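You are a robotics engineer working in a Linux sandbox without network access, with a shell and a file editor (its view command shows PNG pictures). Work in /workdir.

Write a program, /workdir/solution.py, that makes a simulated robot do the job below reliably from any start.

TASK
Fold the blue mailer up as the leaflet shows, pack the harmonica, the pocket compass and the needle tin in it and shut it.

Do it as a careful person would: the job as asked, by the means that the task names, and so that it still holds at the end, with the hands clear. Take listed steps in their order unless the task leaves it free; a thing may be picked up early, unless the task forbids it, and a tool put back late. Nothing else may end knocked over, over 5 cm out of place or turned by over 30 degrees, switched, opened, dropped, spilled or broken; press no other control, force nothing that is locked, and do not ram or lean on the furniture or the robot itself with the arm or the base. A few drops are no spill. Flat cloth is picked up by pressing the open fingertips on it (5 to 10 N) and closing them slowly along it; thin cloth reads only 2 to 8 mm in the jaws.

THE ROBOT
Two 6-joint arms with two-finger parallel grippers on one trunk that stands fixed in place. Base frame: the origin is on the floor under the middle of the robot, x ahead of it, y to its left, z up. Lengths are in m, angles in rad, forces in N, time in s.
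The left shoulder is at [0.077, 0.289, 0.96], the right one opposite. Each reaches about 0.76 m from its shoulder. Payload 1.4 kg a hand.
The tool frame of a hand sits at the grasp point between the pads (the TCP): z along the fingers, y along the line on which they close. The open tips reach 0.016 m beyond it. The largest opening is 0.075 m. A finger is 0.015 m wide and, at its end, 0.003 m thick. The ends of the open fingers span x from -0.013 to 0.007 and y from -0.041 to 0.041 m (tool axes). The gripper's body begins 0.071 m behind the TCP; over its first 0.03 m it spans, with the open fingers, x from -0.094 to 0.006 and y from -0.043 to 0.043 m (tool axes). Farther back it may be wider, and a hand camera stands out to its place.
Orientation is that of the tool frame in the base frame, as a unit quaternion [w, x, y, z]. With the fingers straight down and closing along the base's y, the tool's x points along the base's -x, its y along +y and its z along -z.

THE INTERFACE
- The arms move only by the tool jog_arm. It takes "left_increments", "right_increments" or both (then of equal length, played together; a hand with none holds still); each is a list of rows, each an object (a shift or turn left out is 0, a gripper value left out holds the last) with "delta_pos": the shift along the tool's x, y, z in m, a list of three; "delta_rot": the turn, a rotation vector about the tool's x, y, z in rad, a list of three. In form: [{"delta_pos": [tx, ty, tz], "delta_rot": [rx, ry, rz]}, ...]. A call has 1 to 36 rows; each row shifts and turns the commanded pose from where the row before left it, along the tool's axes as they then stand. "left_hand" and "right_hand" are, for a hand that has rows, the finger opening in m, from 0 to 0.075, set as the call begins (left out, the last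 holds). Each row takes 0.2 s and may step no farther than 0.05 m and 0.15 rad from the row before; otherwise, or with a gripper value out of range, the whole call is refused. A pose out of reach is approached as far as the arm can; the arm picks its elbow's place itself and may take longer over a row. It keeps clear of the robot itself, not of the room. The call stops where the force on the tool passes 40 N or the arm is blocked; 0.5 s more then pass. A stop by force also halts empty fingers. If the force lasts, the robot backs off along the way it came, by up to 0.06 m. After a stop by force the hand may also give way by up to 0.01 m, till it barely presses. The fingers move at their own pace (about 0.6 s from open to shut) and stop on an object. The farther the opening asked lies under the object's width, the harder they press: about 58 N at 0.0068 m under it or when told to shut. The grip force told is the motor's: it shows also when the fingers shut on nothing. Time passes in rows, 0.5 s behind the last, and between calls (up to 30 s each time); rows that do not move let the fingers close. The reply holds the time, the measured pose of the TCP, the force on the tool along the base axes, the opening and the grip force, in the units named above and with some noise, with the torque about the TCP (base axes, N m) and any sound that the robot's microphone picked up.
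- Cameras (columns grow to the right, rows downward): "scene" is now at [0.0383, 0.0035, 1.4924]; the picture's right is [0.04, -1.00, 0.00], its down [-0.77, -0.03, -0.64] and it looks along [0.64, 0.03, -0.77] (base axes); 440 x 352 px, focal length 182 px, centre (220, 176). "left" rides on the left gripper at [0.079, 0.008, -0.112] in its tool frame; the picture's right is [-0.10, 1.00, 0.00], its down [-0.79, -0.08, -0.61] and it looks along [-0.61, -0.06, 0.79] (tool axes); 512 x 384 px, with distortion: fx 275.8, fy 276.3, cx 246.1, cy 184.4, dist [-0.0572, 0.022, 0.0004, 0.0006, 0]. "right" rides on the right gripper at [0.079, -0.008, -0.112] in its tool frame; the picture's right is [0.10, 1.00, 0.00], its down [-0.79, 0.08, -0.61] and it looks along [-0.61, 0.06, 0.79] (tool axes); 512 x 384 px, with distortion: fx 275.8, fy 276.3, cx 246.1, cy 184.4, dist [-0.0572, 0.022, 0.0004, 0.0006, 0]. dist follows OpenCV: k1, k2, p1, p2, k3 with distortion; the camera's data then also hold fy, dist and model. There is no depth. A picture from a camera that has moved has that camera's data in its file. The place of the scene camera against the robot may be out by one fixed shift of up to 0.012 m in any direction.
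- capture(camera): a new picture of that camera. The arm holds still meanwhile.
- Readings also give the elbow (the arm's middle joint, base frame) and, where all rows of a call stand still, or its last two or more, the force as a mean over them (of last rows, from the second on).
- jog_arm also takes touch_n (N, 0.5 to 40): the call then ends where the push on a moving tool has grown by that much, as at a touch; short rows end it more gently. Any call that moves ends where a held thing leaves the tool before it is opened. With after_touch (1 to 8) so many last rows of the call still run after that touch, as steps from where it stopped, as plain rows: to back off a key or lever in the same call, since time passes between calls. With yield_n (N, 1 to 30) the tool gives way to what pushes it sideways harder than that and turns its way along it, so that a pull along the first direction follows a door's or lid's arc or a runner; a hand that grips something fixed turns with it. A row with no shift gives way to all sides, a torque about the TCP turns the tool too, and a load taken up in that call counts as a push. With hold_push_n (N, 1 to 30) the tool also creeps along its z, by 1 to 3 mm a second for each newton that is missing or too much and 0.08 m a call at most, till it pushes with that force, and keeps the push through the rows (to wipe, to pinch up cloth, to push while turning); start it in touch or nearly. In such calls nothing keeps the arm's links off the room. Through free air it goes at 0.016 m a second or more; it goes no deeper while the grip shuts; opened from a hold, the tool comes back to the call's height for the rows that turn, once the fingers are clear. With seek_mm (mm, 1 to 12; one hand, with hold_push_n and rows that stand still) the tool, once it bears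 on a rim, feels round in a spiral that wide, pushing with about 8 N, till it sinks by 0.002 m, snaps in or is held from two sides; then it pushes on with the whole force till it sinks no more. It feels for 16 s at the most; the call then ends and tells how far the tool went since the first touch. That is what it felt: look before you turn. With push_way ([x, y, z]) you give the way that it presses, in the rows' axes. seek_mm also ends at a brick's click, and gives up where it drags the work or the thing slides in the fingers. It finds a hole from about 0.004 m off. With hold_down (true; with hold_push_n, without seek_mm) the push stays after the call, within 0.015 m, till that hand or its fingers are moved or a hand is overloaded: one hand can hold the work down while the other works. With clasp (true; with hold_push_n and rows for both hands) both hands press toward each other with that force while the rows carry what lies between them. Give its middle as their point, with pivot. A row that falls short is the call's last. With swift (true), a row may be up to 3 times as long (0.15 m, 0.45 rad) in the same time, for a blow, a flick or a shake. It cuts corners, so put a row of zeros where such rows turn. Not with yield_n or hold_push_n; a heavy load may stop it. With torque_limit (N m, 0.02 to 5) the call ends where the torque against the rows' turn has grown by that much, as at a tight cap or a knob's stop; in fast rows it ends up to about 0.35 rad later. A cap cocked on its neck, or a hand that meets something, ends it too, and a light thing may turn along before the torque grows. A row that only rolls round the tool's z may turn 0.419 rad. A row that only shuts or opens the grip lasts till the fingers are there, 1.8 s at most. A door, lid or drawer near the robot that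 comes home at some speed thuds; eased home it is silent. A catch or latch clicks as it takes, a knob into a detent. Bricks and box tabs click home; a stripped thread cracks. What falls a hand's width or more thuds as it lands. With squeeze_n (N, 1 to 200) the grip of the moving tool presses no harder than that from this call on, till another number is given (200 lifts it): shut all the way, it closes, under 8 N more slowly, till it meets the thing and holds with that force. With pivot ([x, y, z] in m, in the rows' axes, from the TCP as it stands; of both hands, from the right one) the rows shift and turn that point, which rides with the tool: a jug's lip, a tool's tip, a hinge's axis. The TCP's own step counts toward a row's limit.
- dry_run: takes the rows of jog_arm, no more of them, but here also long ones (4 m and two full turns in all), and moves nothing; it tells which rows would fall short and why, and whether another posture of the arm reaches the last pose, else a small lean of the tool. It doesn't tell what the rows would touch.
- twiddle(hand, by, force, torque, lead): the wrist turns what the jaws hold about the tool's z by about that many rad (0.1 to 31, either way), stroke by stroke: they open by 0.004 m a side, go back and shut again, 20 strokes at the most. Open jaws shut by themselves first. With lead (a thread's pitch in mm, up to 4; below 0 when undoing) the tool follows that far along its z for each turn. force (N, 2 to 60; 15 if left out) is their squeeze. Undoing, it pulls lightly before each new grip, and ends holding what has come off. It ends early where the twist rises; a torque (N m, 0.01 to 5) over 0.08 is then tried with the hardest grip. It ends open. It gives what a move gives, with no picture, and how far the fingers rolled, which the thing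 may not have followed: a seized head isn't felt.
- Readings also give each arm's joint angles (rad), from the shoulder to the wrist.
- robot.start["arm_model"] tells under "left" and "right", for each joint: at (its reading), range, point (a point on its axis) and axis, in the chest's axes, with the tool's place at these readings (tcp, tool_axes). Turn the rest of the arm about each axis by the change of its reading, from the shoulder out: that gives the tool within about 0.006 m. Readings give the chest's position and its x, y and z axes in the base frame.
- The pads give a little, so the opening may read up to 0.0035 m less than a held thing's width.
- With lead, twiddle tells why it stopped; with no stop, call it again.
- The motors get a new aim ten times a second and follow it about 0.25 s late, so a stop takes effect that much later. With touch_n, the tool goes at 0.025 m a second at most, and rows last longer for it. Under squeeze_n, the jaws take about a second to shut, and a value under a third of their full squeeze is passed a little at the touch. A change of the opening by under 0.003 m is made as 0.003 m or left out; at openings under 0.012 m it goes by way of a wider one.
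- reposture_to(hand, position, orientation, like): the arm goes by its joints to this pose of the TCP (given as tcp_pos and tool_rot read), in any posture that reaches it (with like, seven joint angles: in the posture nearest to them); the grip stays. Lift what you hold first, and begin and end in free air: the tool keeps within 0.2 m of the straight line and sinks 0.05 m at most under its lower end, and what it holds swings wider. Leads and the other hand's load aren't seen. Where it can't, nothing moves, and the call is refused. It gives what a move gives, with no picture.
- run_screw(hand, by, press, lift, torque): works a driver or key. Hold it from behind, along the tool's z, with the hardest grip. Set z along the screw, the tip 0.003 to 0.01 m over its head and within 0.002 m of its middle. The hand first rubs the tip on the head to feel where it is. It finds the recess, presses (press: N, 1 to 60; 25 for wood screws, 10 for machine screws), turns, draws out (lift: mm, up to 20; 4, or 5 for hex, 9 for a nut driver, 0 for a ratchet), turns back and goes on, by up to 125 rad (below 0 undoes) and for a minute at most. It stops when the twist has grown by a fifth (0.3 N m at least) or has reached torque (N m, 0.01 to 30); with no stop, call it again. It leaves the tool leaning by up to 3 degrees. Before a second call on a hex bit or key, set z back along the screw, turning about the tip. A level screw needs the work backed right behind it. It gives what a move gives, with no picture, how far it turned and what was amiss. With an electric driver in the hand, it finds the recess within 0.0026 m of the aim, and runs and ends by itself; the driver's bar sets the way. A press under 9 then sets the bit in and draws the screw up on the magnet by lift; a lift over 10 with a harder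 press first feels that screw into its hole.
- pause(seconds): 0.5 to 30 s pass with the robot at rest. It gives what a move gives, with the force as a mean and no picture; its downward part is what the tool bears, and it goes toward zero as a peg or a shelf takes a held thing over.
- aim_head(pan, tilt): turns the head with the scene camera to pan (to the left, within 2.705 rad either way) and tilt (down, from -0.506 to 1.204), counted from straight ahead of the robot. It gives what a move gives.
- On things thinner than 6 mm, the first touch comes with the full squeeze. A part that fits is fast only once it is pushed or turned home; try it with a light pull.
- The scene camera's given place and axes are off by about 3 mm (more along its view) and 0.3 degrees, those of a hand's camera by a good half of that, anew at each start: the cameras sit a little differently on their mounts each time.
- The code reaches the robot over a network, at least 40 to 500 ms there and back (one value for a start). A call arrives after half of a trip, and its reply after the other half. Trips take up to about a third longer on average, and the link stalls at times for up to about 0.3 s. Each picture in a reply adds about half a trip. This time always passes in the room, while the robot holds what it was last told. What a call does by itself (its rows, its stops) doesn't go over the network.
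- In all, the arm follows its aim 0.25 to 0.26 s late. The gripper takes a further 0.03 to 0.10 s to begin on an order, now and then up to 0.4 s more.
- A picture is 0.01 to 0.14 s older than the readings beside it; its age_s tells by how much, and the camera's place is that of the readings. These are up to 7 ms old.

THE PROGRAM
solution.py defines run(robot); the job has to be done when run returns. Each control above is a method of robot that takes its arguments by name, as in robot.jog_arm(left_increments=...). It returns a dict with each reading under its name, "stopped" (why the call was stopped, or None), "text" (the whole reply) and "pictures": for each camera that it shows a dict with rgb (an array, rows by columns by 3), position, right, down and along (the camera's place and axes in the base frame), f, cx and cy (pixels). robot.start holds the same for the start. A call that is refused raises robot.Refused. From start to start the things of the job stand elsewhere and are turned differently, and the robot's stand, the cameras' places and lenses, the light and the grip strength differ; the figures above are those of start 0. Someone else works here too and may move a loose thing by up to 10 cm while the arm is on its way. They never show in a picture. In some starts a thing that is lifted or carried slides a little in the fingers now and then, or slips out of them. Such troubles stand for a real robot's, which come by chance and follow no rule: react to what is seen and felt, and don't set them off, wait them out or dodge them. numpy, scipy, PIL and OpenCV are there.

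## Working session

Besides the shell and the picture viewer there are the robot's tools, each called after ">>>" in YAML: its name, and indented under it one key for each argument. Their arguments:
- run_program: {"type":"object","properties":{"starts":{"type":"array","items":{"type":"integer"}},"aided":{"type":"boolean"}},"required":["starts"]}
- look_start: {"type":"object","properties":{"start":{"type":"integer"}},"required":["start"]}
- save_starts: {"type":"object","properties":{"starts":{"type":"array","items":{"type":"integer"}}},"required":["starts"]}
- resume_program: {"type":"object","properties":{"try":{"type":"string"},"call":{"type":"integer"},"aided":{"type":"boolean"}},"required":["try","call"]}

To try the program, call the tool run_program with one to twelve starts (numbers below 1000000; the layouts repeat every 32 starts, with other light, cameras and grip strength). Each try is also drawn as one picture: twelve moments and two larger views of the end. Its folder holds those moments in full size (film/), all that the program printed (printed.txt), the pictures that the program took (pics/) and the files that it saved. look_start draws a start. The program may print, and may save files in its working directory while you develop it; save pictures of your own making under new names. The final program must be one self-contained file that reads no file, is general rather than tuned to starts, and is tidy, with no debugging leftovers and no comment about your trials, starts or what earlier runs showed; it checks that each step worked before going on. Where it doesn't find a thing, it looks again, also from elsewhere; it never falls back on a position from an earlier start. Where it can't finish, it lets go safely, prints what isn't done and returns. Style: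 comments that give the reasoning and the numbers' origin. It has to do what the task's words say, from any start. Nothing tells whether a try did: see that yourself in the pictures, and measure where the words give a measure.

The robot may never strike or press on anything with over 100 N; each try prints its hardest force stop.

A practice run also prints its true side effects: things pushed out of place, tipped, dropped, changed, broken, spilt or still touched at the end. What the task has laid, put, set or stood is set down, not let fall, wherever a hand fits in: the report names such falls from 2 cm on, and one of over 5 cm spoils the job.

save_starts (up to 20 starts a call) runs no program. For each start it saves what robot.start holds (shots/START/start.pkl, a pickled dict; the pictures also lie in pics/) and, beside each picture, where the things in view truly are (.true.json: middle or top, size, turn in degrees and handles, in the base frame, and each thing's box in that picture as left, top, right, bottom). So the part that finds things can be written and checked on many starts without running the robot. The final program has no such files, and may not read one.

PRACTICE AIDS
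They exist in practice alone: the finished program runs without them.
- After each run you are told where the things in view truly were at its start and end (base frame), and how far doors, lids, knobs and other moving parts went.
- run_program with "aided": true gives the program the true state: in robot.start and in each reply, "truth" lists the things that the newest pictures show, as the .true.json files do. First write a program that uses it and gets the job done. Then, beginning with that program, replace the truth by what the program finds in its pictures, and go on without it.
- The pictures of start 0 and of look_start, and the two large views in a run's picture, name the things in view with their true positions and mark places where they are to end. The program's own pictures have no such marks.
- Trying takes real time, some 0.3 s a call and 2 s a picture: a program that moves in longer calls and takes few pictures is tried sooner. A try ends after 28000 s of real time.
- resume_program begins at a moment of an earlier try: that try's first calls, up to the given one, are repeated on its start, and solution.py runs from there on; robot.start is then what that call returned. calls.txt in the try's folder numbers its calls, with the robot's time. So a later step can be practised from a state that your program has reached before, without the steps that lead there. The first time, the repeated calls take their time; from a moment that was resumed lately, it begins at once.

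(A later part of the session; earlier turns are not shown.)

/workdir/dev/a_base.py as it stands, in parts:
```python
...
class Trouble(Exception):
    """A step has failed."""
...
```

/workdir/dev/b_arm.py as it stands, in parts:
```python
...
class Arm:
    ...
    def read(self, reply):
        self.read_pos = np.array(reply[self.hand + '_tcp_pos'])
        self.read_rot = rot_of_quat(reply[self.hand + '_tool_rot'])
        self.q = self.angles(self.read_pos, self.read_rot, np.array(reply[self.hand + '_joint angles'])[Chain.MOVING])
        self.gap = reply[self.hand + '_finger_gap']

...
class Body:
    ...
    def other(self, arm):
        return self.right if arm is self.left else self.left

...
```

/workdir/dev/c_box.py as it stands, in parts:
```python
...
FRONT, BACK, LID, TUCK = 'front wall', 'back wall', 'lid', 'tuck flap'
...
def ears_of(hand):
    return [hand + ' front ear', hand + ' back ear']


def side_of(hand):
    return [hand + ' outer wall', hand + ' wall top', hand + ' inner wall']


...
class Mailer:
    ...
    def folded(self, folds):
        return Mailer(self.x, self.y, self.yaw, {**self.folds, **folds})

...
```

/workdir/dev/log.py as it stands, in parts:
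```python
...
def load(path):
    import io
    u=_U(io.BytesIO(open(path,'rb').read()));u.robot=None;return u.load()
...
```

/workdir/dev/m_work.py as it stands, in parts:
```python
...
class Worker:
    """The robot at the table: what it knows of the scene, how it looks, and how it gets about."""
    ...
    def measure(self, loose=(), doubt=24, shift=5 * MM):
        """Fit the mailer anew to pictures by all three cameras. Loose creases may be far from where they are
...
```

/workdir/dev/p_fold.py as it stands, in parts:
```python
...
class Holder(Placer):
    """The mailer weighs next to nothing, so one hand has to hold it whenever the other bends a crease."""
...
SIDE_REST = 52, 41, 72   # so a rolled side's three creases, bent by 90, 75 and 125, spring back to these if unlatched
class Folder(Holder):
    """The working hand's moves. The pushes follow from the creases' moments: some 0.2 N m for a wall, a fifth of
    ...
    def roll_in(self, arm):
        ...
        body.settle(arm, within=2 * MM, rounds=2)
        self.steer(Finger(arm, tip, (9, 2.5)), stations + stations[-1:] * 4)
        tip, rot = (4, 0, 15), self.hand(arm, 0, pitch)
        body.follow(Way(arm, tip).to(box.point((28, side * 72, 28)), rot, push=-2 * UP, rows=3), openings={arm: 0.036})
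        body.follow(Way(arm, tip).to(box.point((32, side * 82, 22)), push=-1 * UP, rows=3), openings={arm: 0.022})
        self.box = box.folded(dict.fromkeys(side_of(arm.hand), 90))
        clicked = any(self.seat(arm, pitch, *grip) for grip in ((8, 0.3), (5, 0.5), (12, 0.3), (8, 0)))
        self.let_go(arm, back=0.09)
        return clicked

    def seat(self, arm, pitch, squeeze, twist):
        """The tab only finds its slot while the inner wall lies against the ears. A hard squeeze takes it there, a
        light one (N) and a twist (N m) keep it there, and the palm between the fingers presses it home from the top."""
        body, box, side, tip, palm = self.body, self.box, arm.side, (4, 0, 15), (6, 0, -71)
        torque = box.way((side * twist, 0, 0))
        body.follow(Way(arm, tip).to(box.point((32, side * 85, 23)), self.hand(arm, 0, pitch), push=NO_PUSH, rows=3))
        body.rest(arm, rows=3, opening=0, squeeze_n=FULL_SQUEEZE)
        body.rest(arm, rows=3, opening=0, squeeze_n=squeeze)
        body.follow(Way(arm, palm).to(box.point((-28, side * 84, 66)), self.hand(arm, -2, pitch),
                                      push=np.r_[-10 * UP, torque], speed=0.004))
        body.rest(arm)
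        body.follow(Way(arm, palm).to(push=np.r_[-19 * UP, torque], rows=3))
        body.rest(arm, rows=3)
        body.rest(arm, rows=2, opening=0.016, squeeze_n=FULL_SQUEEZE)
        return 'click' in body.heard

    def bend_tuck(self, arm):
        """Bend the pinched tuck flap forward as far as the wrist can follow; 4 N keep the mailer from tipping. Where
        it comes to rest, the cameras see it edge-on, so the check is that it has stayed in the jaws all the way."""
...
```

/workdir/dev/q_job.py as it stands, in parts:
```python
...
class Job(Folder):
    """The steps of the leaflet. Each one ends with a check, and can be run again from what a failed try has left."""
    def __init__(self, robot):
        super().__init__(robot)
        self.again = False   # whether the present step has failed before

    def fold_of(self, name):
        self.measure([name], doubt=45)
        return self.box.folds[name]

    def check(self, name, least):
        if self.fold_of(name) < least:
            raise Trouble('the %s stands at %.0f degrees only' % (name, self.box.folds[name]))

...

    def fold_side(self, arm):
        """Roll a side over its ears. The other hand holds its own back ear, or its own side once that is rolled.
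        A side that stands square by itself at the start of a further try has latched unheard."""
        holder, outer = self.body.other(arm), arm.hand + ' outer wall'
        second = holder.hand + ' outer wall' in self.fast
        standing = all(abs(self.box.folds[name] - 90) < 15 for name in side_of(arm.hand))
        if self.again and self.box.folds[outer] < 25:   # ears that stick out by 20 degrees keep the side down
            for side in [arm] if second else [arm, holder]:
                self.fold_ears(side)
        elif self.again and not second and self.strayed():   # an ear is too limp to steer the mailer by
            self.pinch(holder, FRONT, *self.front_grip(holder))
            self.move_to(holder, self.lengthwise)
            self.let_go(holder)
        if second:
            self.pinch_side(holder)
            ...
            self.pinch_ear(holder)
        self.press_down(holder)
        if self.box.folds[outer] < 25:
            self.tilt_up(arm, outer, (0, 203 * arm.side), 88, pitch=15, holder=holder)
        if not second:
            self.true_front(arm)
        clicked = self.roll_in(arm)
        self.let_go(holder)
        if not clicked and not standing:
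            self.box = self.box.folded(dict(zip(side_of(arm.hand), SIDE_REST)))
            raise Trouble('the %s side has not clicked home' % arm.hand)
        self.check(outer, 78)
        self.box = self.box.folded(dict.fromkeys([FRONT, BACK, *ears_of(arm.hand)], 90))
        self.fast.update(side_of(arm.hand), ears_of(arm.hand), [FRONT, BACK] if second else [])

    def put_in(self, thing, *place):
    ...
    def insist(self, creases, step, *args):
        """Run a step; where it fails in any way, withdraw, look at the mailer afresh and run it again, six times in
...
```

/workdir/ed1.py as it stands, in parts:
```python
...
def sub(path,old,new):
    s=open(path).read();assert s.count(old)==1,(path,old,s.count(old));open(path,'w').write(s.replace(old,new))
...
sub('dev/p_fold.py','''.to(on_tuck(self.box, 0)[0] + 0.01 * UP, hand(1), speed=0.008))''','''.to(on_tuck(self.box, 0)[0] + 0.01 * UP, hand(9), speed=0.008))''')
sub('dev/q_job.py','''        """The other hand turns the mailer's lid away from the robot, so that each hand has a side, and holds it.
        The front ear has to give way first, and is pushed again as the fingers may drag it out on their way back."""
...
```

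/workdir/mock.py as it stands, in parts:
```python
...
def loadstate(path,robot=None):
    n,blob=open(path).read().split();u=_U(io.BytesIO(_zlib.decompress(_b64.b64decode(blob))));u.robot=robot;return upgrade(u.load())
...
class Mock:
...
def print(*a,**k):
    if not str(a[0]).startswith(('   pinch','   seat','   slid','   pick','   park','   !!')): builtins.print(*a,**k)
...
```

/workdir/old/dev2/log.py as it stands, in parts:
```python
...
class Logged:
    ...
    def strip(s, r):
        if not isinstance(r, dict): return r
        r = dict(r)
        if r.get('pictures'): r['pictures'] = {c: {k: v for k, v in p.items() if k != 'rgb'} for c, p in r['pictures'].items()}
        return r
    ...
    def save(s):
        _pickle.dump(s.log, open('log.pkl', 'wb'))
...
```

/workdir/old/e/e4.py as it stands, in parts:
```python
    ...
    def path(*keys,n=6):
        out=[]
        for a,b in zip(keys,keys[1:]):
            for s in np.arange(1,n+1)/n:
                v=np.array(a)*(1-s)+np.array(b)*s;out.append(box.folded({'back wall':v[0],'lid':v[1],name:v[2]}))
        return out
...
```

```bash
cd /workdir; python3 - <<'E'
def seq(s):
    L=[l.split() for l in open(f'runs/091_start{s}/calls.txt')]
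    return [(i+1,L[i][3][:3],float(L[i][1])-float(L[i-1][1])) for i in range(1,len(L))]
for s in (166,186):
    S=seq(s);reps=[i for i,k,d in S if k=='rep'];print(s,reps)
    r=[i for i in reps if i>800][0]
    print(' '.join('%s:%.1f'%(k,d) for i,k,d in S if r-48<i<=r+1));print()
for s in (160,163,165):
    S=seq(s);print(s,[i for i,k,d in S if k=='rep'])
S=seq(160);print(' '.join('%s:%.1f'%(k,d) for i,k,d in S if 850<i<902))
E
grep -n "keep(" dev/*.py; grep -n "check\|fold_side\|Trouble\|fail" runs/090_start135/notes.txt | sed -n 1,60p | cut -c1-170
```

```text
166 [872]
jog:0.7 jog:1.0 cap:0.1 cap:0.1 cap:0.2 jog:1.9 jog:0.8 jog:1.0 jog:1.0 jog:1.0 jog:1.0 jog:1.0 jog:1.0 jog:1.0 jog:1.0 jog:1.0 jog:1.0 jog:1.0 jog:1.0 jog:1.0 jog:1.0 jog:1.0 jog:1.0 jog:1.0 jog:1.0 jog:1.0 jog:1.0 jog:1.0 jog:1.0 jog:0.8 jog:1.7 jog:1.8 jog:1.6 jog:1.0 jog:1.2 jog:1.6 jog:1.2 jog:1.4 jog:0.8 jog:1.2 jog:1.2 jog:1.0 jog:1.0 jog:1.0 jog:1.8 jog:1.0 jog:1.4 rep:0.8 jog:1.2

186 [886, 1519]
jog:5.0 jog:0.9 jog:1.1 cap:0.2 cap:0.2 cap:0.3 jog:2.1 jog:0.9 jog:1.1 jog:1.0 jog:1.1 jog:1.1 jog:1.1 jog:1.0 jog:1.1 jog:1.1 jog:1.2 jog:1.0 jog:1.1 jog:1.1 jog:1.1 jog:1.1 jog:1.1 jog:1.0 jog:1.3 jog:1.1 jog:1.1 jog:1.1 jog:1.1 jog:0.8 jog:1.3 jog:1.8 jog:1.7 jog:1.1 jog:1.2 jog:1.6 jog:1.2 jog:2.0 jog:0.9 jog:1.3 jog:1.3 jog:1.2 jog:1.1 jog:1.1 jog:1.9 jog:1.0 jog:2.4 rep:0.9 jog:1.2

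160 []
163 []
165 []
jog:0.8 jog:1.0 cap:0.2 cap:0.1 cap:0.2 jog:2.4 jog:0.8 jog:1.1 jog:1.0 jog:1.0 jog:1.2 jog:1.0 jog:1.0 jog:1.1 jog:1.0 jog:1.0 jog:1.1 jog:1.1 jog:1.1 jog:1.0 jog:1.0 jog:1.1 jog:1.0 jog:1.1 jog:1.5 jog:1.6 jog:1.5 jog:1.6 jog:1.0 jog:0.8 jog:1.3 jog:1.5 jog:2.2 jog:1.0 jog:1.2 jog:1.7 jog:1.2 jog:1.4 jog:1.4 jog:1.3 jog:1.2 jog:1.2 jog:1.1 jog:1.0 jog:2.1 jog:1.0 jog:1.3 jog:1.4 cap:0.1 cap:0.2 cap:0.2
dev/log.py:42:def keep(name,obj):
dev/x_util.py:59:    if KEEP: keep('m%04d'%ROBOT.n,dict(views=views,prior=prior,doubts=doubts,est=M,truth=T,who=who))
dev/x_util.py:79:    if KEEP: keep('s%04d'%ROBOT.n,dict(view=LAST['view'],box=J.box,name=thing.name,truth=T))
dev/x_util.py:86:    if KEEP: keep('f%04d'%ROBOT.n,dict(views=views,box=J.box,truth={t.name:tthing(J,t) for t in things if t.name in ROBOT.truth}))
dev/x_util.py:97:    if KEEP: keep('b%04d'%ROBOT.n,dict(view=LAST['view'],box=J.box,name=thing.name))
4:95 == checkpoint take_stock t 132.7
29:223 == checkpoint lay_out t None
36:296 M check<start_front 416 -53 87.0 fw=26 rfe=-6 misfit 0.01
37:297 == checkpoint start_front t 420.6
46:417 M check<fold_back 415 -54 88.1 fw=27 bw=83 tf=10 lbe=-7 rbe=-14 misfit 0.01
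47:417 == checkpoint fold_back t None
51:467 M check<fold_front 414 -55 88.7 fw=91 bw=85 l=-4 tf=15 lfe=-14 lbe=-3 rfe=-14 rbe=-11 misfit 0.03
52:467 == checkpoint fold_front t None
58:568 M check<fold_ears 451 -60 -0.1 fw=93 bw=73 l=-8 tf=22 lfe=-13 lbe=-12 rfe=84 rbe=93 misfit 0.01
60:622 M hover<check_front_ear 423 -61 0.2 fw=93 bw=71 l=-6 tf=23 lbe=-11 llw=3 rfe=84 rbe=94 misfit 0.02
61:622 == checkpoint right_ears t None
67:723 M check<fold_ears 447 -57 -0.2 fw=91 bw=71 l=-8 tf=19 lfe=84 lbe=96 rfe=83 rbe=91 misfit 0.01
69:774 M hover<check_front_ear 421 -57 0.1 fw=91 bw=69 l=-5 tf=16 lfe=84 lbe=95 rfe=87 rbe=93 misfit 0.02
70:774 == checkpoint left_ears t None
74:796 M tilt_up<fold_side 420 -59 0.1 fw=93 bw=90 l=-4 tf=18 lfe=84 lbe=91 rfe=87 rbe=94 misfit 0.01
75:830 M true_front<fold_side 419 -58 0.5 fw=91 bw=92 l=-3 tf=15 lfe=84 lbe=91 rfe=89 rbe=94 row=45 misfit 0.02
76:840 M roll_in<fold_side 421 -60 2.8 fw=88 bw=93 tf=14 lfe=84 lbe=91 rfe=89 rbe=96 row=40 riw=4 misfit 0.02
77:866    >> roll_in<fold_side stopped in row 3 (right hand): the held thing left the tool; the commanded pose is now the
85:915 M check<fold_side 429 -54 1.4 fw=87 bw=84 tf=19 lfe=88 lbe=96 rfe=89 rbe=90 row=174 rwt=91 riw=91 rlw=-4 misfit 0.04
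86:915 915 trouble: Trouble('the right side has not clicked home') @ fold_side:2283
90:950 M true_front<fold_side 428 -54 1.6 fw=94 bw=92 l=-5 tf=16 lfe=92 lbe=90 llw=-4 rfe=88 rbe=92 row=104 rwt=81 riw=174 misfit 0.03
91:960 M roll_in<fold_side 435 -56 6.3 fw=71 bw=92 l=-6 tf=24 lfe=92 lbe=90 llw=-4 rfe=88 rbe=92 row=98 rwt=78 riw=171 misfit 0.02
92:965 M roll_in<fold_side 436 -56 6.6 fw=70 bw=91 l=-6 tf=24 lfe=92 lbe=90 llw=-4 rfe=87 rbe=92 row=95 rwt=76 riw=169 misfit 0.01
100:1033 M check<fold_side 438 -51 6.4 fw=72 bw=86 l=-6 tf=23 lfe=92 lbe=92 rfe=87 rbe=94 row=57 rwt=87 riw=101 rlw=-3 misfit 0.03
101:1033 1033 trouble: Trouble('the right outer wall stands at 57 degrees only') @ check:2187<fold_side:2281
105:1068 M true_front<fold_side 438 -52 7.8 fw=81 bw=91 l=-7 tf=23 lfe=102 lbe=90 llw=-3 rfe=86 rbe=92 row=55 rwt=30 riw=67 misfit 0.02
106:1078 M roll_in<fold_side 453 -55 18.3 fw=90 bw=91 l=-7 tf=24 lfe=102 lbe=90 llw=-3 rfe=86 rbe=92 row=50 rwt=41 riw=72 misfit 0.03
107:1084 M roll_in<fold_side 454 -56 18.4 fw=93 bw=91 l=-6 tf=21 lfe=102 lbe=90 llw=-3 rfe=86 rbe=92 row=51 rwt=46 riw=72 rlw=-3 misfit 0.01
110:1121 M check<fold_side 460 -52 21.2 fw=85 bw=95 l=-10 tf=19 lfe=97 lbe=88 llw=-4 rfe=86 rbe=92 row=87 rwt=88 riw=90 rlw=-8 misfit 0.02
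111:1121 == checkpoint right_side t None
115:1148 M tilt_up<fold_side 421 -60 -0.5 fw=96 bw=92 l=-7 tf=22 lfe=98 lbe=89 rfe=90 rbe=90 row=87 rwt=88 riw=90 rlw=-3 misfit 0.03
116:1180 M roll_in<fold_side 420 -61 -1.1 fw=100 bw=87 l=-4 tf=19 lfe=98 lbe=104 low=45 rfe=90 rbe=90 row=87 rwt=88 riw=90 rlw=-3 misfit 0.04
117:1205    >> roll_in<fold_side stopped in row 3 (left hand): the held thing left the tool; the commanded pose is now the 
120:1224 M check<fold_side 422 -64 -0.5 fw=101 bw=86 tf=22 lfe=98 lbe=104 low=91 lwt=92 liw=90 rfe=90 rbe=90 row=87 rwt=88 riw=90 misfit 0.04
121:1224 == checkpoint left_side t None
128:1265 == checkpoint harmonica t None
135:1302 == checkpoint compass t None
142:1339 == checkpoint tin t None
147:1397 M check<fold_wing 433 -67 -1.3 fw=90 bw=90 l=-3 tf=16 lfe=90 lbe=90 low=91 lwt=92 liw=90 llw=105 rfe=90 rbe=90 row=87 rwt=88 riw=90 misfit 0.12
148:1400 == checkpoint left_wing t 2017.0
153:1459 M check<fold_wing 437 -70 -1.3 fw=90 bw=90 l=-5 tf=19 lfe=90 lbe=90 low=91 lwt=92 liw=90 llw=111 rfe=90 rbe=90 row=87 rwt=88 riw=90 rlw=102 misfit 0.08
154:1462 == checkpoint right_wing t 2107.8
160:1498 == checkpoint tuck t None
165:1559 M check<shut 425 53 1.8 fw=90 bw=90 l=91 tf=85 lfe=90 lbe=90 low=91 lwt=92 liw=90 llw=101 rfe=90 rbe=90 row=87 rwt=88 riw=90 rlw=105 misfit 0.05
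167:1575 M check<shut 426 51 2.0 fw=90 bw=90 l=112 tf=73 lfe=90 lbe=90 low=91 lwt=92 liw=90 llw=101 rfe=90 rbe=90 row=87 rwt=88 riw=90 rlw=105 misfit 0.04
168:1575 == checkpoint shut t None
```

```bash
cd /workdir; cat > ed99.py <<'E'
exec(open('ed1.py').read().split('# cover')[0])
p='dev/q_job.py'
sub(p,'''        self.again = False   # whether the present step has failed before
''','''        self.again = False   # whether the present step has failed before
        self.stood = False   # whether the present side has stood by itself after a roll without a click
''')
sub(p,'''    def fold_side(self, arm):
        """Roll a side over its ears. The other hand holds its own back ear, or its own side once that is rolled.
        A side that stands square by itself at the start of a further try has latched unheard."""
        holder, outer = self.body.other(arm), arm.hand + ' outer wall'
        second = holder.hand + ' outer wall' in self.fast
        standing = all(abs(self.box.folds[name] - 90) < 15 for name in side_of(arm.hand))
''','''    def roll_side(self, arm, second):
        """Roll a side over its ears. The other hand holds its own back ear, or its own side once that is rolled.
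        Returns whether the side has clicked."""
        holder, outer = self.body.other(arm), arm.hand + ' outer wall'
''')
sub(p,'''        if not clicked and not standing:
            self.box = self.box.folded(dict(zip(side_of(arm.hand), SIDE_REST)))
            raise Trouble('the %s side has not clicked home' % arm.hand)
        self.check(outer, 78)
        self.box = self.box.folded(dict.fromkeys([FRONT, BACK, *ears_of(arm.hand)], 90))
        self.fast.update(side_of(arm.hand), ears_of(arm.hand), [FRONT, BACK] if second else [])
''','''        return clicked

    def fold_side(self, arm):
        """A side is in when its tab has clicked and it stands by itself. A tab that is home doesn't click again, so
        a click still counts in the next try. A side that stands after two silent rolls has latched unheard."""
        side, second = side_of(arm.hand), self.body.other(arm).hand + ' outer wall' in self.fast
        if not self.again:
            self.body.heard, self.stood = '', False
        clicked = 'click' in self.body.heard or self.roll_side(arm, second)
        self.box = self.box.folded(dict.fromkeys(side, 90))
        fold = self.fold_of(side[0])
        if fold < 78 or (fold > 102 and not clicked):   # the fit may take a sprung side for one laid inward
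            self.box, self.body.heard = self.box.folded(dict(zip(side, SIDE_REST))), ''
            raise Trouble('the %s side has sprung open' % arm.hand)
        if not clicked and not self.stood:
            self.stood = True
            raise Trouble('the %s side has not clicked home' % arm.hand)
        self.box = self.box.folded(dict.fromkeys([FRONT, BACK, *ears_of(arm.hand)], 90))
        self.fast.update(side, ears_of(arm.hand), [FRONT, BACK] if second else [])
''')
E
python3 ed99.py; grep -n "^def side_of" -A4 dev/*.py; grep -n "fold_side\|roll_in\|seat\|heard" dev/x_util.py dev/y*.py dev/z*.py mock.py 2>/dev/null; cat mock.py | head -90; cat mk.sh clean.sh; sed -n 45,62p dev/x_util.py
```

```text
dev/c_box.py:69:def side_of(hand):
dev/c_box.py-70-    return [hand + ' outer wall', hand + ' wall top', hand + ' inner wall']
dev/c_box.py-71-
dev/c_box.py-72-
dev/c_box.py-73-def carries(crease, name):
dev/x_util.py:63:    if r or 'heard' in t: note('   >>',caller(),(r or '')[:90],*re.findall(r'heard: .*',t))
dev/x_util.py:106:@after(Folder,'seat')
dev/x_util.py:107:def _(r,J,arm,*a): note('   seat',a,r)
mock.py:38:    if k.get("squeeze_n",200)<15: body.heard='click'
mock.py:54:    if not str(a[0]).startswith(('   pinch','   seat','   slid','   pick','   park','   !!')): builtins.print(*a,**k)
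# kinematic dry run of the whole job from a saved state: python3 mock.py runs/X/state_name.txt ...
exec(open('/workdir/lib.py').read())
import io,time,sys,traceback,builtins
def loadstate(path,robot=None):
    n,blob=open(path).read().split();u=_U(io.BytesIO(_zlib.decompress(_b64.b64decode(blob))));u.robot=robot;return upgrade(u.load())
def upgrade(J):
    J.again=False;J.__dict__.setdefault('closing',(np.clip(0.42 + J.table.room((0.42, -0.05)) - 0.24, 0.40, 0.42), 0.05, 0.0));J.__dict__.setdefault('grip',None)
    for t in J.things: t.opening=t.width+0.024
    for a in J.arms: a.__dict__.setdefault('load',NO_LOAD)
    return J
class Mock:
    quiet=True;truth={};n=0;last={};rows=0;tree=None
    def pause(s,**k): pass
STAT={}
def worst(kind,v):
    k=(kind,caller(4,2));STAT[k]=min(STAT.get(k,9e9),v)
_row=Arm.row
def row(a):
    r=_row(a);J=ROBOT.job
    worst('limit '+a.hand[0],np.minimum(a.q_aim-a.chain.low,a.chain.high-a.q_aim).min()/DEG)
    c=a.chain;a.chain=a.nominal;b=a.balls(a.q_told);a.chain=c;worst('plate '+a.hand[0],Worker.gaps(NONE,b).min()*1e3);b=a.balls(a.q_told)
    o=J.body.other(a);worst('hands told',room_between(b,o.balls(o.q_told))*1e3)
    b=a.balls();worst('hands',room_between(b,o.balls())*1e3)
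    if ROBOT.tree is None: ROBOT.tree=cKDTree(J.table.cloud)
    worst('room '+a.hand[0],(ROBOT.tree.query(b[:,:3])[0]-b[:,3]).min()*1e3)
    worst('lag '+a.hand[0],-np.linalg.norm(a.pose(a.q_told)[0]-a.pose(a.q_aim)[0])*1e3)
    return r
Arm.row=row;NONE=cKDTree(np.zeros((1,3)))
LIM={'limit':2.7,'plate':14,'hands':20,'room':12,'lag':-155}
def report():
    for (kind,who),v in STAT.items():
        if v<LIM[kind.split()[0]]: print('     !',kind,'%.0f'%v,who)
    STAT.clear()
def send(body,rows,openings=None,**k):
    ROBOT.n+=1;ROBOT.rows+=len(next(iter(rows.values())))
    for a,o in (openings or {}).items(): a.opening=float(o);a.gap=max(float(o),0.002)
    for a in rows: a.q=a.q_aim.copy()
    if k.get("squeeze_n",200)<15: body.heard='click'
Body.send=send
Body.settle=lambda s,*a,**k:None
Job.measure=lambda s,*a,**k:[]
Job.spot=lambda s,*a:True
Job.offset=lambda s,*a:0.0
Job.in_box=lambda s,*a:True
Job.holds=lambda s,*a:True
_close=Holder.close_on
def close_on(s,arm,name):
    try: _close(s,arm,name)
    except Trouble:
        pos, rot = arm.pose(arm.q_aim, np.array(TIP) * MM)
        s.held = name, s.box.local(pos, name), s.box.frame(name)[0].T @ rot
Job.close_on=close_on
def print(*a,**k):
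    if not str(a[0]).startswith(('   pinch','   seat','   slid','   pick','   park','   !!')): builtins.print(*a,**k)
def dry(J,first=None,last=None):
    global ROBOT;ROBOT=J.robot=J.body.robot=Mock();ROBOT.job=J
    for name,(_,_,f,*a) in list(zip(NAMES,J.steps()))[J.done:]:
        t=time.time();n=ROBOT.n
        try: f(*a)
        except Trouble as e:
            report();print('TROUBLE',name,e,'<'.join('%s:%d'%(f.name,f.lineno) for f in traceback.extract_tb(e.__traceback__)[:0:-1]));return False
        report()
        if VERB: print('==',name,ROBOT.n-n,'calls %.1fs'%(time.time()-t))
        if name==last: break
    return True
VERB=False
if __name__=='__main__':
    for p in sys.argv[1:]:
        print('####',p);J=loadstate(p);J.choose_places() if J.done==1 else 0;dry(J)
#!/bin/bash
# usage: mk.sh experiment [state files]
cd /workdir; e=$1; shift
(cat dev/[a-w]_*.py dev/x_util.py dev/$e.py; echo "RESUME = ["; for f in "$@"; do echo "'$(cat $f)',"; done; echo "]"; cat dev/log.py) > solution.py; python3 -m py_compile solution.py
for f in "$@"; do echo "resume $(dirname $f) call $(cut -d' ' -f1 $f)"; done
#!/bin/bash
cd /workdir; cat dev/[a-w]_*.py > solution.py; python3 -m py_compile solution.py; wc -l solution.py; md5sum solution.py
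    return deco
@after(globals(),'scan')
def _(r,prior,views,doubts): LAST['scan']=prior,views,doubts
@after(Worker,'measure')
def _(r,J,*a,**k):
    if 'scan' not in LAST: return
    prior,views,doubts=LAST.pop('scan');M=J.box;w,c=sum(v.misfit(M) for v in views);misfit=w/max(c,1);who=caller();T=None
    if not ROBOT.truth:
        note('M',who,'%.0f %.0f %.1f'%(M.x*1e3,M.y*1e3,M.yaw),' '.join('%s=%.0f'%(short(k),v) for k,v in M.folds.items() if abs(v)>3),'misfit %.2f'%misfit)
    else:
        T=tmailer(M);off=getattr(J,'off',np.zeros(2));T=T.moved(T.x+off[0],T.y+off[1],T.yaw)
        e=M.state()-T.state();p=prior.state()-T.state()
        note('M',who,'err %.0f %.0f %.1f (prior %.0f %.0f %.1f)'%(e[0]*1e3,e[1]*1e3,e[2],p[0]*1e3,p[1]*1e3,p[2]),
         ' '.join('%s=%.0f%s'%(short(k),T.folds[k],'(%+.0f)'%d if abs(d)>2.5 else '') for k,d in zip(CREASES,e[3:]) if abs(T.folds[k])>3 or abs(d)>2.5),'misfit %.2f'%misfit)
    if KEEP: keep('m%04d'%ROBOT.n,dict(views=views,prior=prior,doubts=doubts,est=M,truth=T,who=who))
@after(Body,'send')
def _(r,body,*a,**k):
    t=ROBOT.last.get('text','')
```

```bash
cd /workdir; head -20 lib.py; cat > t_f.py <<'E'
# the standing test of fold_side on recorded pictures: right after a roll, and with both hands aside
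exec(open('/workdir/lib.py').read())
import glob,sys,builtins,re
from multiprocessing import Pool
def one(job):
    f,hand,label=job
    d=load(f);views=d['views'];J=Job.__new__(Job)
    J.box=d['est'].folded(dict.fromkeys(side_of(hand),90)) if label!='check' else d['prior']
    J.fast=set();J.eyes=dict(enumerate(views));J.look=lambda i:views[i]
    Worker.measure.__wrapped__(J,[side_of(hand)[0]],45) if hasattr(Worker.measure,'__wrapped__') else Worker.measure(J,[side_of(hand)[0]],45)
    return f[9:],hand,label,round(J.box.folds[side_of(hand)[0]])
jobs=[]
for r in sorted(glob.glob('runs/090_start*')):
    lines=open(r+'/notes.txt').read().split('\n')
    ns=[int(l.split()[0]) for l in lines if re.match(r'\d+ M put_in',l)][:1]
    for n in ns:
        for hand in ('right','left'): jobs.append((r+'/m%04d.pk'%n,hand,'latched, hands aside'))
jobs+=[('runs/090_start135/m%04d.pk'%n,'right','sprung, hands aside') for n in (927,1045)]
KEEP=False
class R: truth={};n=0;last={};quiet=True
ROBOT=R()
note=lambda *a:None
for r in Pool(8).map(one,jobs): builtins.print(*r)
E
./mk.sh e1; grep -h "M put_in\|M insist" runs/090_start135/notes.txt | cut -c1-140; time timeout 200 python3 t_f.py 2>&1 | tail -40; ./clean.sh
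```

```text
import glob
_src=''.join(open(f).read() for f in sorted(glob.glob('/workdir/dev/[a-w]_*.py')))+open('/workdir/dev/x_util.py').read()+open('/workdir/dev/log.py').read()
exec(compile(_src,'lib','exec'))
927 M insist 430 -54 1.5 fw=90 bw=84 l=-5 tf=22 lfe=88 lbe=99 rfe=88 rbe=91 row=106 rwt=79 riw=172 misfit 0.05
1045 M insist 440 -50 6.3 fw=81 bw=86 l=-7 tf=23 lfe=92 lbe=96 rfe=86 rbe=94 row=54 rwt=48 riw=66 misfit 0.05
1229 M put_in<insist 423 -68 -0.2 fw=90 bw=90 l=-7 tf=20 lfe=90 lbe=90 low=91 lwt=92 liw=90 llw=-4 rfe=90 rbe=90 row=87 rwt=88 riw=90 misfit
1269 M put_in<insist 425 -68 -1.7 fw=90 bw=90 l=-5 tf=17 lfe=90 lbe=90 low=91 lwt=92 liw=90 llw=-6 rfe=90 rbe=90 row=87 rwt=88 riw=90 rlw=-4
1306 M put_in<insist 425 -68 -1.7 fw=90 bw=90 l=-4 tf=12 lfe=90 lbe=90 low=91 lwt=92 liw=90 llw=-8 rfe=90 rbe=90 row=87 rwt=88 riw=90 rlw=-5
start132/m0940.pk right latched, hands aside 89
start132/m0940.pk left latched, hands aside 90
start135/m1229.pk right latched, hands aside 91
start135/m1229.pk left latched, hands aside 89
start137/m1148.pk right latched, hands aside 90
start137/m1148.pk left latched, hands aside 90
start138/m0984.pk right latched, hands aside 90
start138/m0984.pk left latched, hands aside 90
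start139/m0965.pk right latched, hands aside 91
start139/m0965.pk left latched, hands aside 90
start142/m1024.pk right latched, hands aside 90
start142/m1024.pk left latched, hands aside 90
start144/m0945.pk right latched, hands aside 90
start144/m0945.pk left latched, hands aside 89
start145/m0956.pk right latched, hands aside 90
start145/m0956.pk left latched, hands aside 89
start149/m1021.pk right latched, hands aside 91
start149/m1021.pk left latched, hands aside 90
start155/m0985.pk right latched, hands aside 90
start155/m0985.pk left latched, hands aside 90
start157/m1024.pk right latched, hands aside 90
start157/m1024.pk left latched, hands aside 90
start158/m1039.pk right latched, hands aside 91
start158/m1039.pk left latched, hands aside 91
start135/m0927.pk right sprung, hands aside 54
start135/m1045.pk right sprung, hands aside 54
2426 solution.py
046d9bd5ce6a87a90826b5d22cd90bdf  solution.py
real	0m14.868s
user	0m27.513s
sys	0m0.373s
```

```bash
cd /workdir; cat > t_g.py <<'E'
exec(open('mock.py').read().split("if __name__")[0])
def scenario(label,hand,clicks,fail_let_go,folds,stale=''):
    J=loadstate('runs/090_start135/state_%s.txt'%('left_ears' if hand=='right' else 'right_side'))
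    global ROBOT;ROBOT=J.robot=J.body.robot=Mock();ROBOT.job=J;J.stood=False;J.body.heard=stale
    arm=getattr(J,hand);log=[];clicks=list(clicks);folds=list(folds);fails=[fail_let_go]
    def roll_in(a):
        Folder.roll_in(J,a);c=clicks.pop(0);J.body.heard='click' if c else '';log.append('roll+' if c else 'roll-');return c
    def let_go(a,*x,**k):
        if a is not arm and log and log[-1][:4]=='roll' and fails[0]: fails[0]=False;log.append('out-of-reach');raise Trouble('reach')
        Holder.let_go(J,a,*x,**k)
    def fold_of(n):
        if n!=hand+' outer wall': return J.box.folds[n]
        f=folds.pop(0);log.append('sees %d'%f);J.box=J.box.folded({n:f});return f
    J.roll_in,J.let_go,J.fold_of=roll_in,let_go,fold_of
    r=J.insist(side_of(hand),J.fold_side,arm)
    builtins.print(label,log,'->',repr(r),hand+' outer wall' in J.fast)
scenario('plain','right',[True],False,[90])
scenario('as 166/186','right',[True],True,[90])
scenario('left, old click','left',[True],False,[90],'click')
scenario('left, reach','left',[True],True,[90],'click')
scenario('unheard','right',[False,False],False,[90,90])
scenario('sprung twice','right',[False,False,True],False,[174,57,87])
scenario('click but sprung','right',[True,True],False,[55,90])
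scenario('never','right',[False]*6,False,[54]*6)
E
(timeout 250 python3 t_g.py > /tmp/tg.txt 2>&1 &  timeout 250 python3 mock.py runs/090_start132/state_take_stock.txt > /tmp/m1.txt 2>&1 & timeout 250 python3 mock.py runs/090_start157/state_take_stock.txt > /tmp/m2.txt 2>&1 & wait); cat /tmp/tg.txt; tail -12 /tmp/m1.txt /tmp/m2.txt
```

```text
plain ['roll+', 'sees 90'] -> None True
as 166/186 ['roll+', 'out-of-reach', 'sees 90'] -> None True
left, old click ['roll+', 'sees 90'] -> None True
left, reach ['roll+', 'out-of-reach', 'sees 90'] -> None True
unheard ['roll-', 'sees 90', 'roll-', 'sees 90'] -> None True
sprung twice ['roll-', 'sees 174', 'roll-', 'sees 57', 'roll+', 'sees 87'] -> None True
click but sprung ['roll+', 'sees 55', 'roll+', 'sees 90'] -> None True
never ['roll-', 'sees 54', 'roll-', 'sees 54', 'roll-', 'sees 54', 'roll-', 'sees 54', 'roll-', 'sees 54', 'roll-', 'sees 54'] -> Trouble('the right side has sprung open') False
tail: option used in invalid context -- 1
```

```bash
cd /workdir; python3 - <<'E'
import glob,os
from PIL import Image, ImageDraw
S=(160,161,163,165,168,172,175,179,182,191)
W=Image.new('RGB',(6*320,5*260))
for j,s in enumerate(S):
    fs=sorted(glob.glob(f'/workdir/runs/091_start{s}/pics/*_scene.png'),key=lambda f:int(os.path.basename(f).split('_')[0]))
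    # the head's pictures: both hands aside after packing, and the last one
    for i,f in enumerate((fs[-14],fs[-13],fs[-1])):
        im=Image.open(f).convert('RGB').crop((140,110,300,240)).resize((320,260),Image.BICUBIC)
        ImageDraw.Draw(im).text((2,2),'%d %s'%(s,os.path.basename(f).split('_')[0]),fill=(255,255,0))
        W.paste(im,(((j%2)*3+i)*320,(j//2)*260))
    print(s,open(f'/workdir/runs/091_start{s}/printed.txt').read().strip())
W.save('/tmp/in.png')
E
```

```text
160 The mailer is folded, packed and shut.
161 The mailer is folded, packed and shut.
163 The mailer is folded, packed and shut.
165 The mailer is folded, packed and shut.
168 The mailer is folded, packed and shut.
172 The mailer is folded, packed and shut.
175 The mailer is folded, packed and shut.
179 The mailer is folded, packed and shut.
182 The mailer is folded, packed and shut.
191 The mailer is folded, packed and shut.
```

View /tmp/in.png

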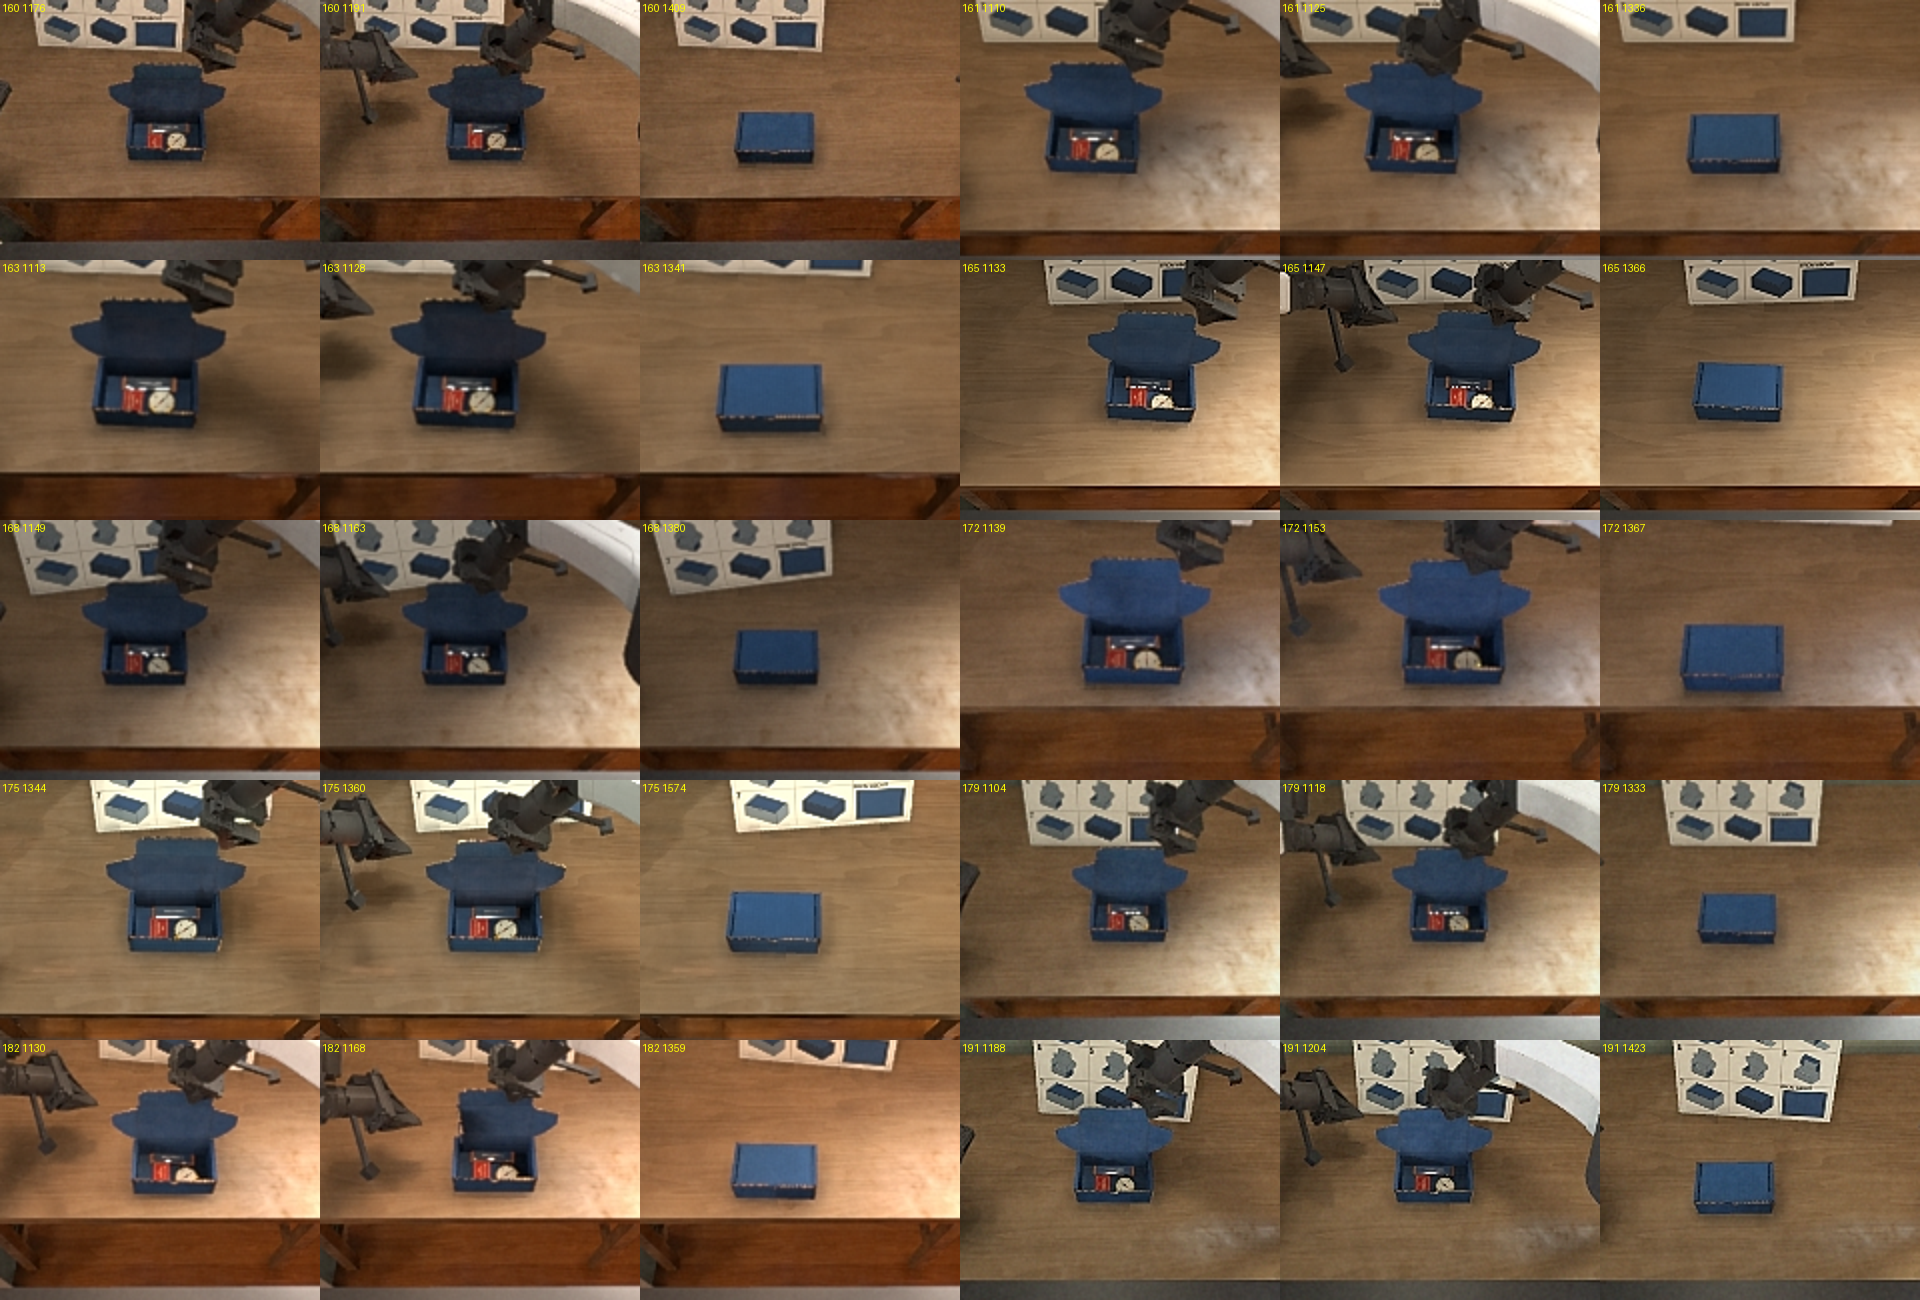

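```bash
cd /workdir; for f in /tmp/m1.txt /tmp/m2.txt; do tail -n 12 $f; done; ./clean.sh; cp solution.py old/clean_16.py; cp -r dev old/dev16; diff old/clean_15.py solution.py; awk 'length>120' solution.py | wc -l; python3 -m pyflakes solution.py 2>&1 | head -5; grep -n "open(\|pickle\|truth" solution.py; python3 -c "import solution; print(solution.run)"
```

```text
#### runs/090_start132/state_take_stock.txt
     ! plate l 11 hold<fold_front
     ! plate l -4 travel<hover
     ! plate l 4 pinch<fold_ears
#### runs/090_start157/state_take_stock.txt
     ! lag r -160 hold<start_flap
     ! plate l 6 travel<hover
2426 solution.py
046d9bd5ce6a87a90826b5d22cd90bdf  solution.py
2181a2182
>         self.stood = False   # whether the present side has stood by itself after a roll without a click
2268c2269
<     def fold_side(self, arm):
---
>     def roll_side(self, arm, second):
2270c2271
<         A side that stands square by itself at the start of a further try has latched unheard."""
---
>         Returns whether the side has clicked."""
2272,2273d2272
<         second = holder.hand + ' outer wall' in self.fast
<         standing = all(abs(self.box.folds[name] - 90) < 15 for name in side_of(arm.hand))
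2293,2294c2292,2307
<         if not clicked and not standing:
<             self.box = self.box.folded(dict(zip(side_of(arm.hand), SIDE_REST)))
---
>         return clicked
> 
>     def fold_side(self, arm):
>         """A side is in when its tab has clicked and it stands by itself. A tab that is home doesn't click again, so
>         a click still counts in the next try. A side that stands after two silent rolls has latched unheard."""
>         side, second = side_of(arm.hand), self.body.other(arm).hand + ' outer wall' in self.fast
>         if not self.again:
>             self.body.heard, self.stood = '', False
>         clicked = 'click' in self.body.heard or self.roll_side(arm, second)
>         self.box = self.box.folded(dict.fromkeys(side, 90))
>         fold = self.fold_of(side[0])
>         if fold < 78 or (fold > 102 and not clicked):   # the fit may take a sprung side for one laid inward
>             self.box, self.body.heard = self.box.folded(dict(zip(side, SIDE_REST))), ''
>             raise Trouble('the %s side has sprung open' % arm.hand)
>         if not clicked and not self.stood:
>             self.stood = True
2296d2308
<         self.check(outer, 78)
2298c2310
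<         self.fast.update(side_of(arm.hand), ears_of(arm.hand), [FRONT, BACK] if second else [])
---
>         self.fast.update(side, ears_of(arm.hand), [FRONT, BACK] if second else [])
0
python3.13: No module named pyflakes
<function run at 0x7f36d8c2d120>
```

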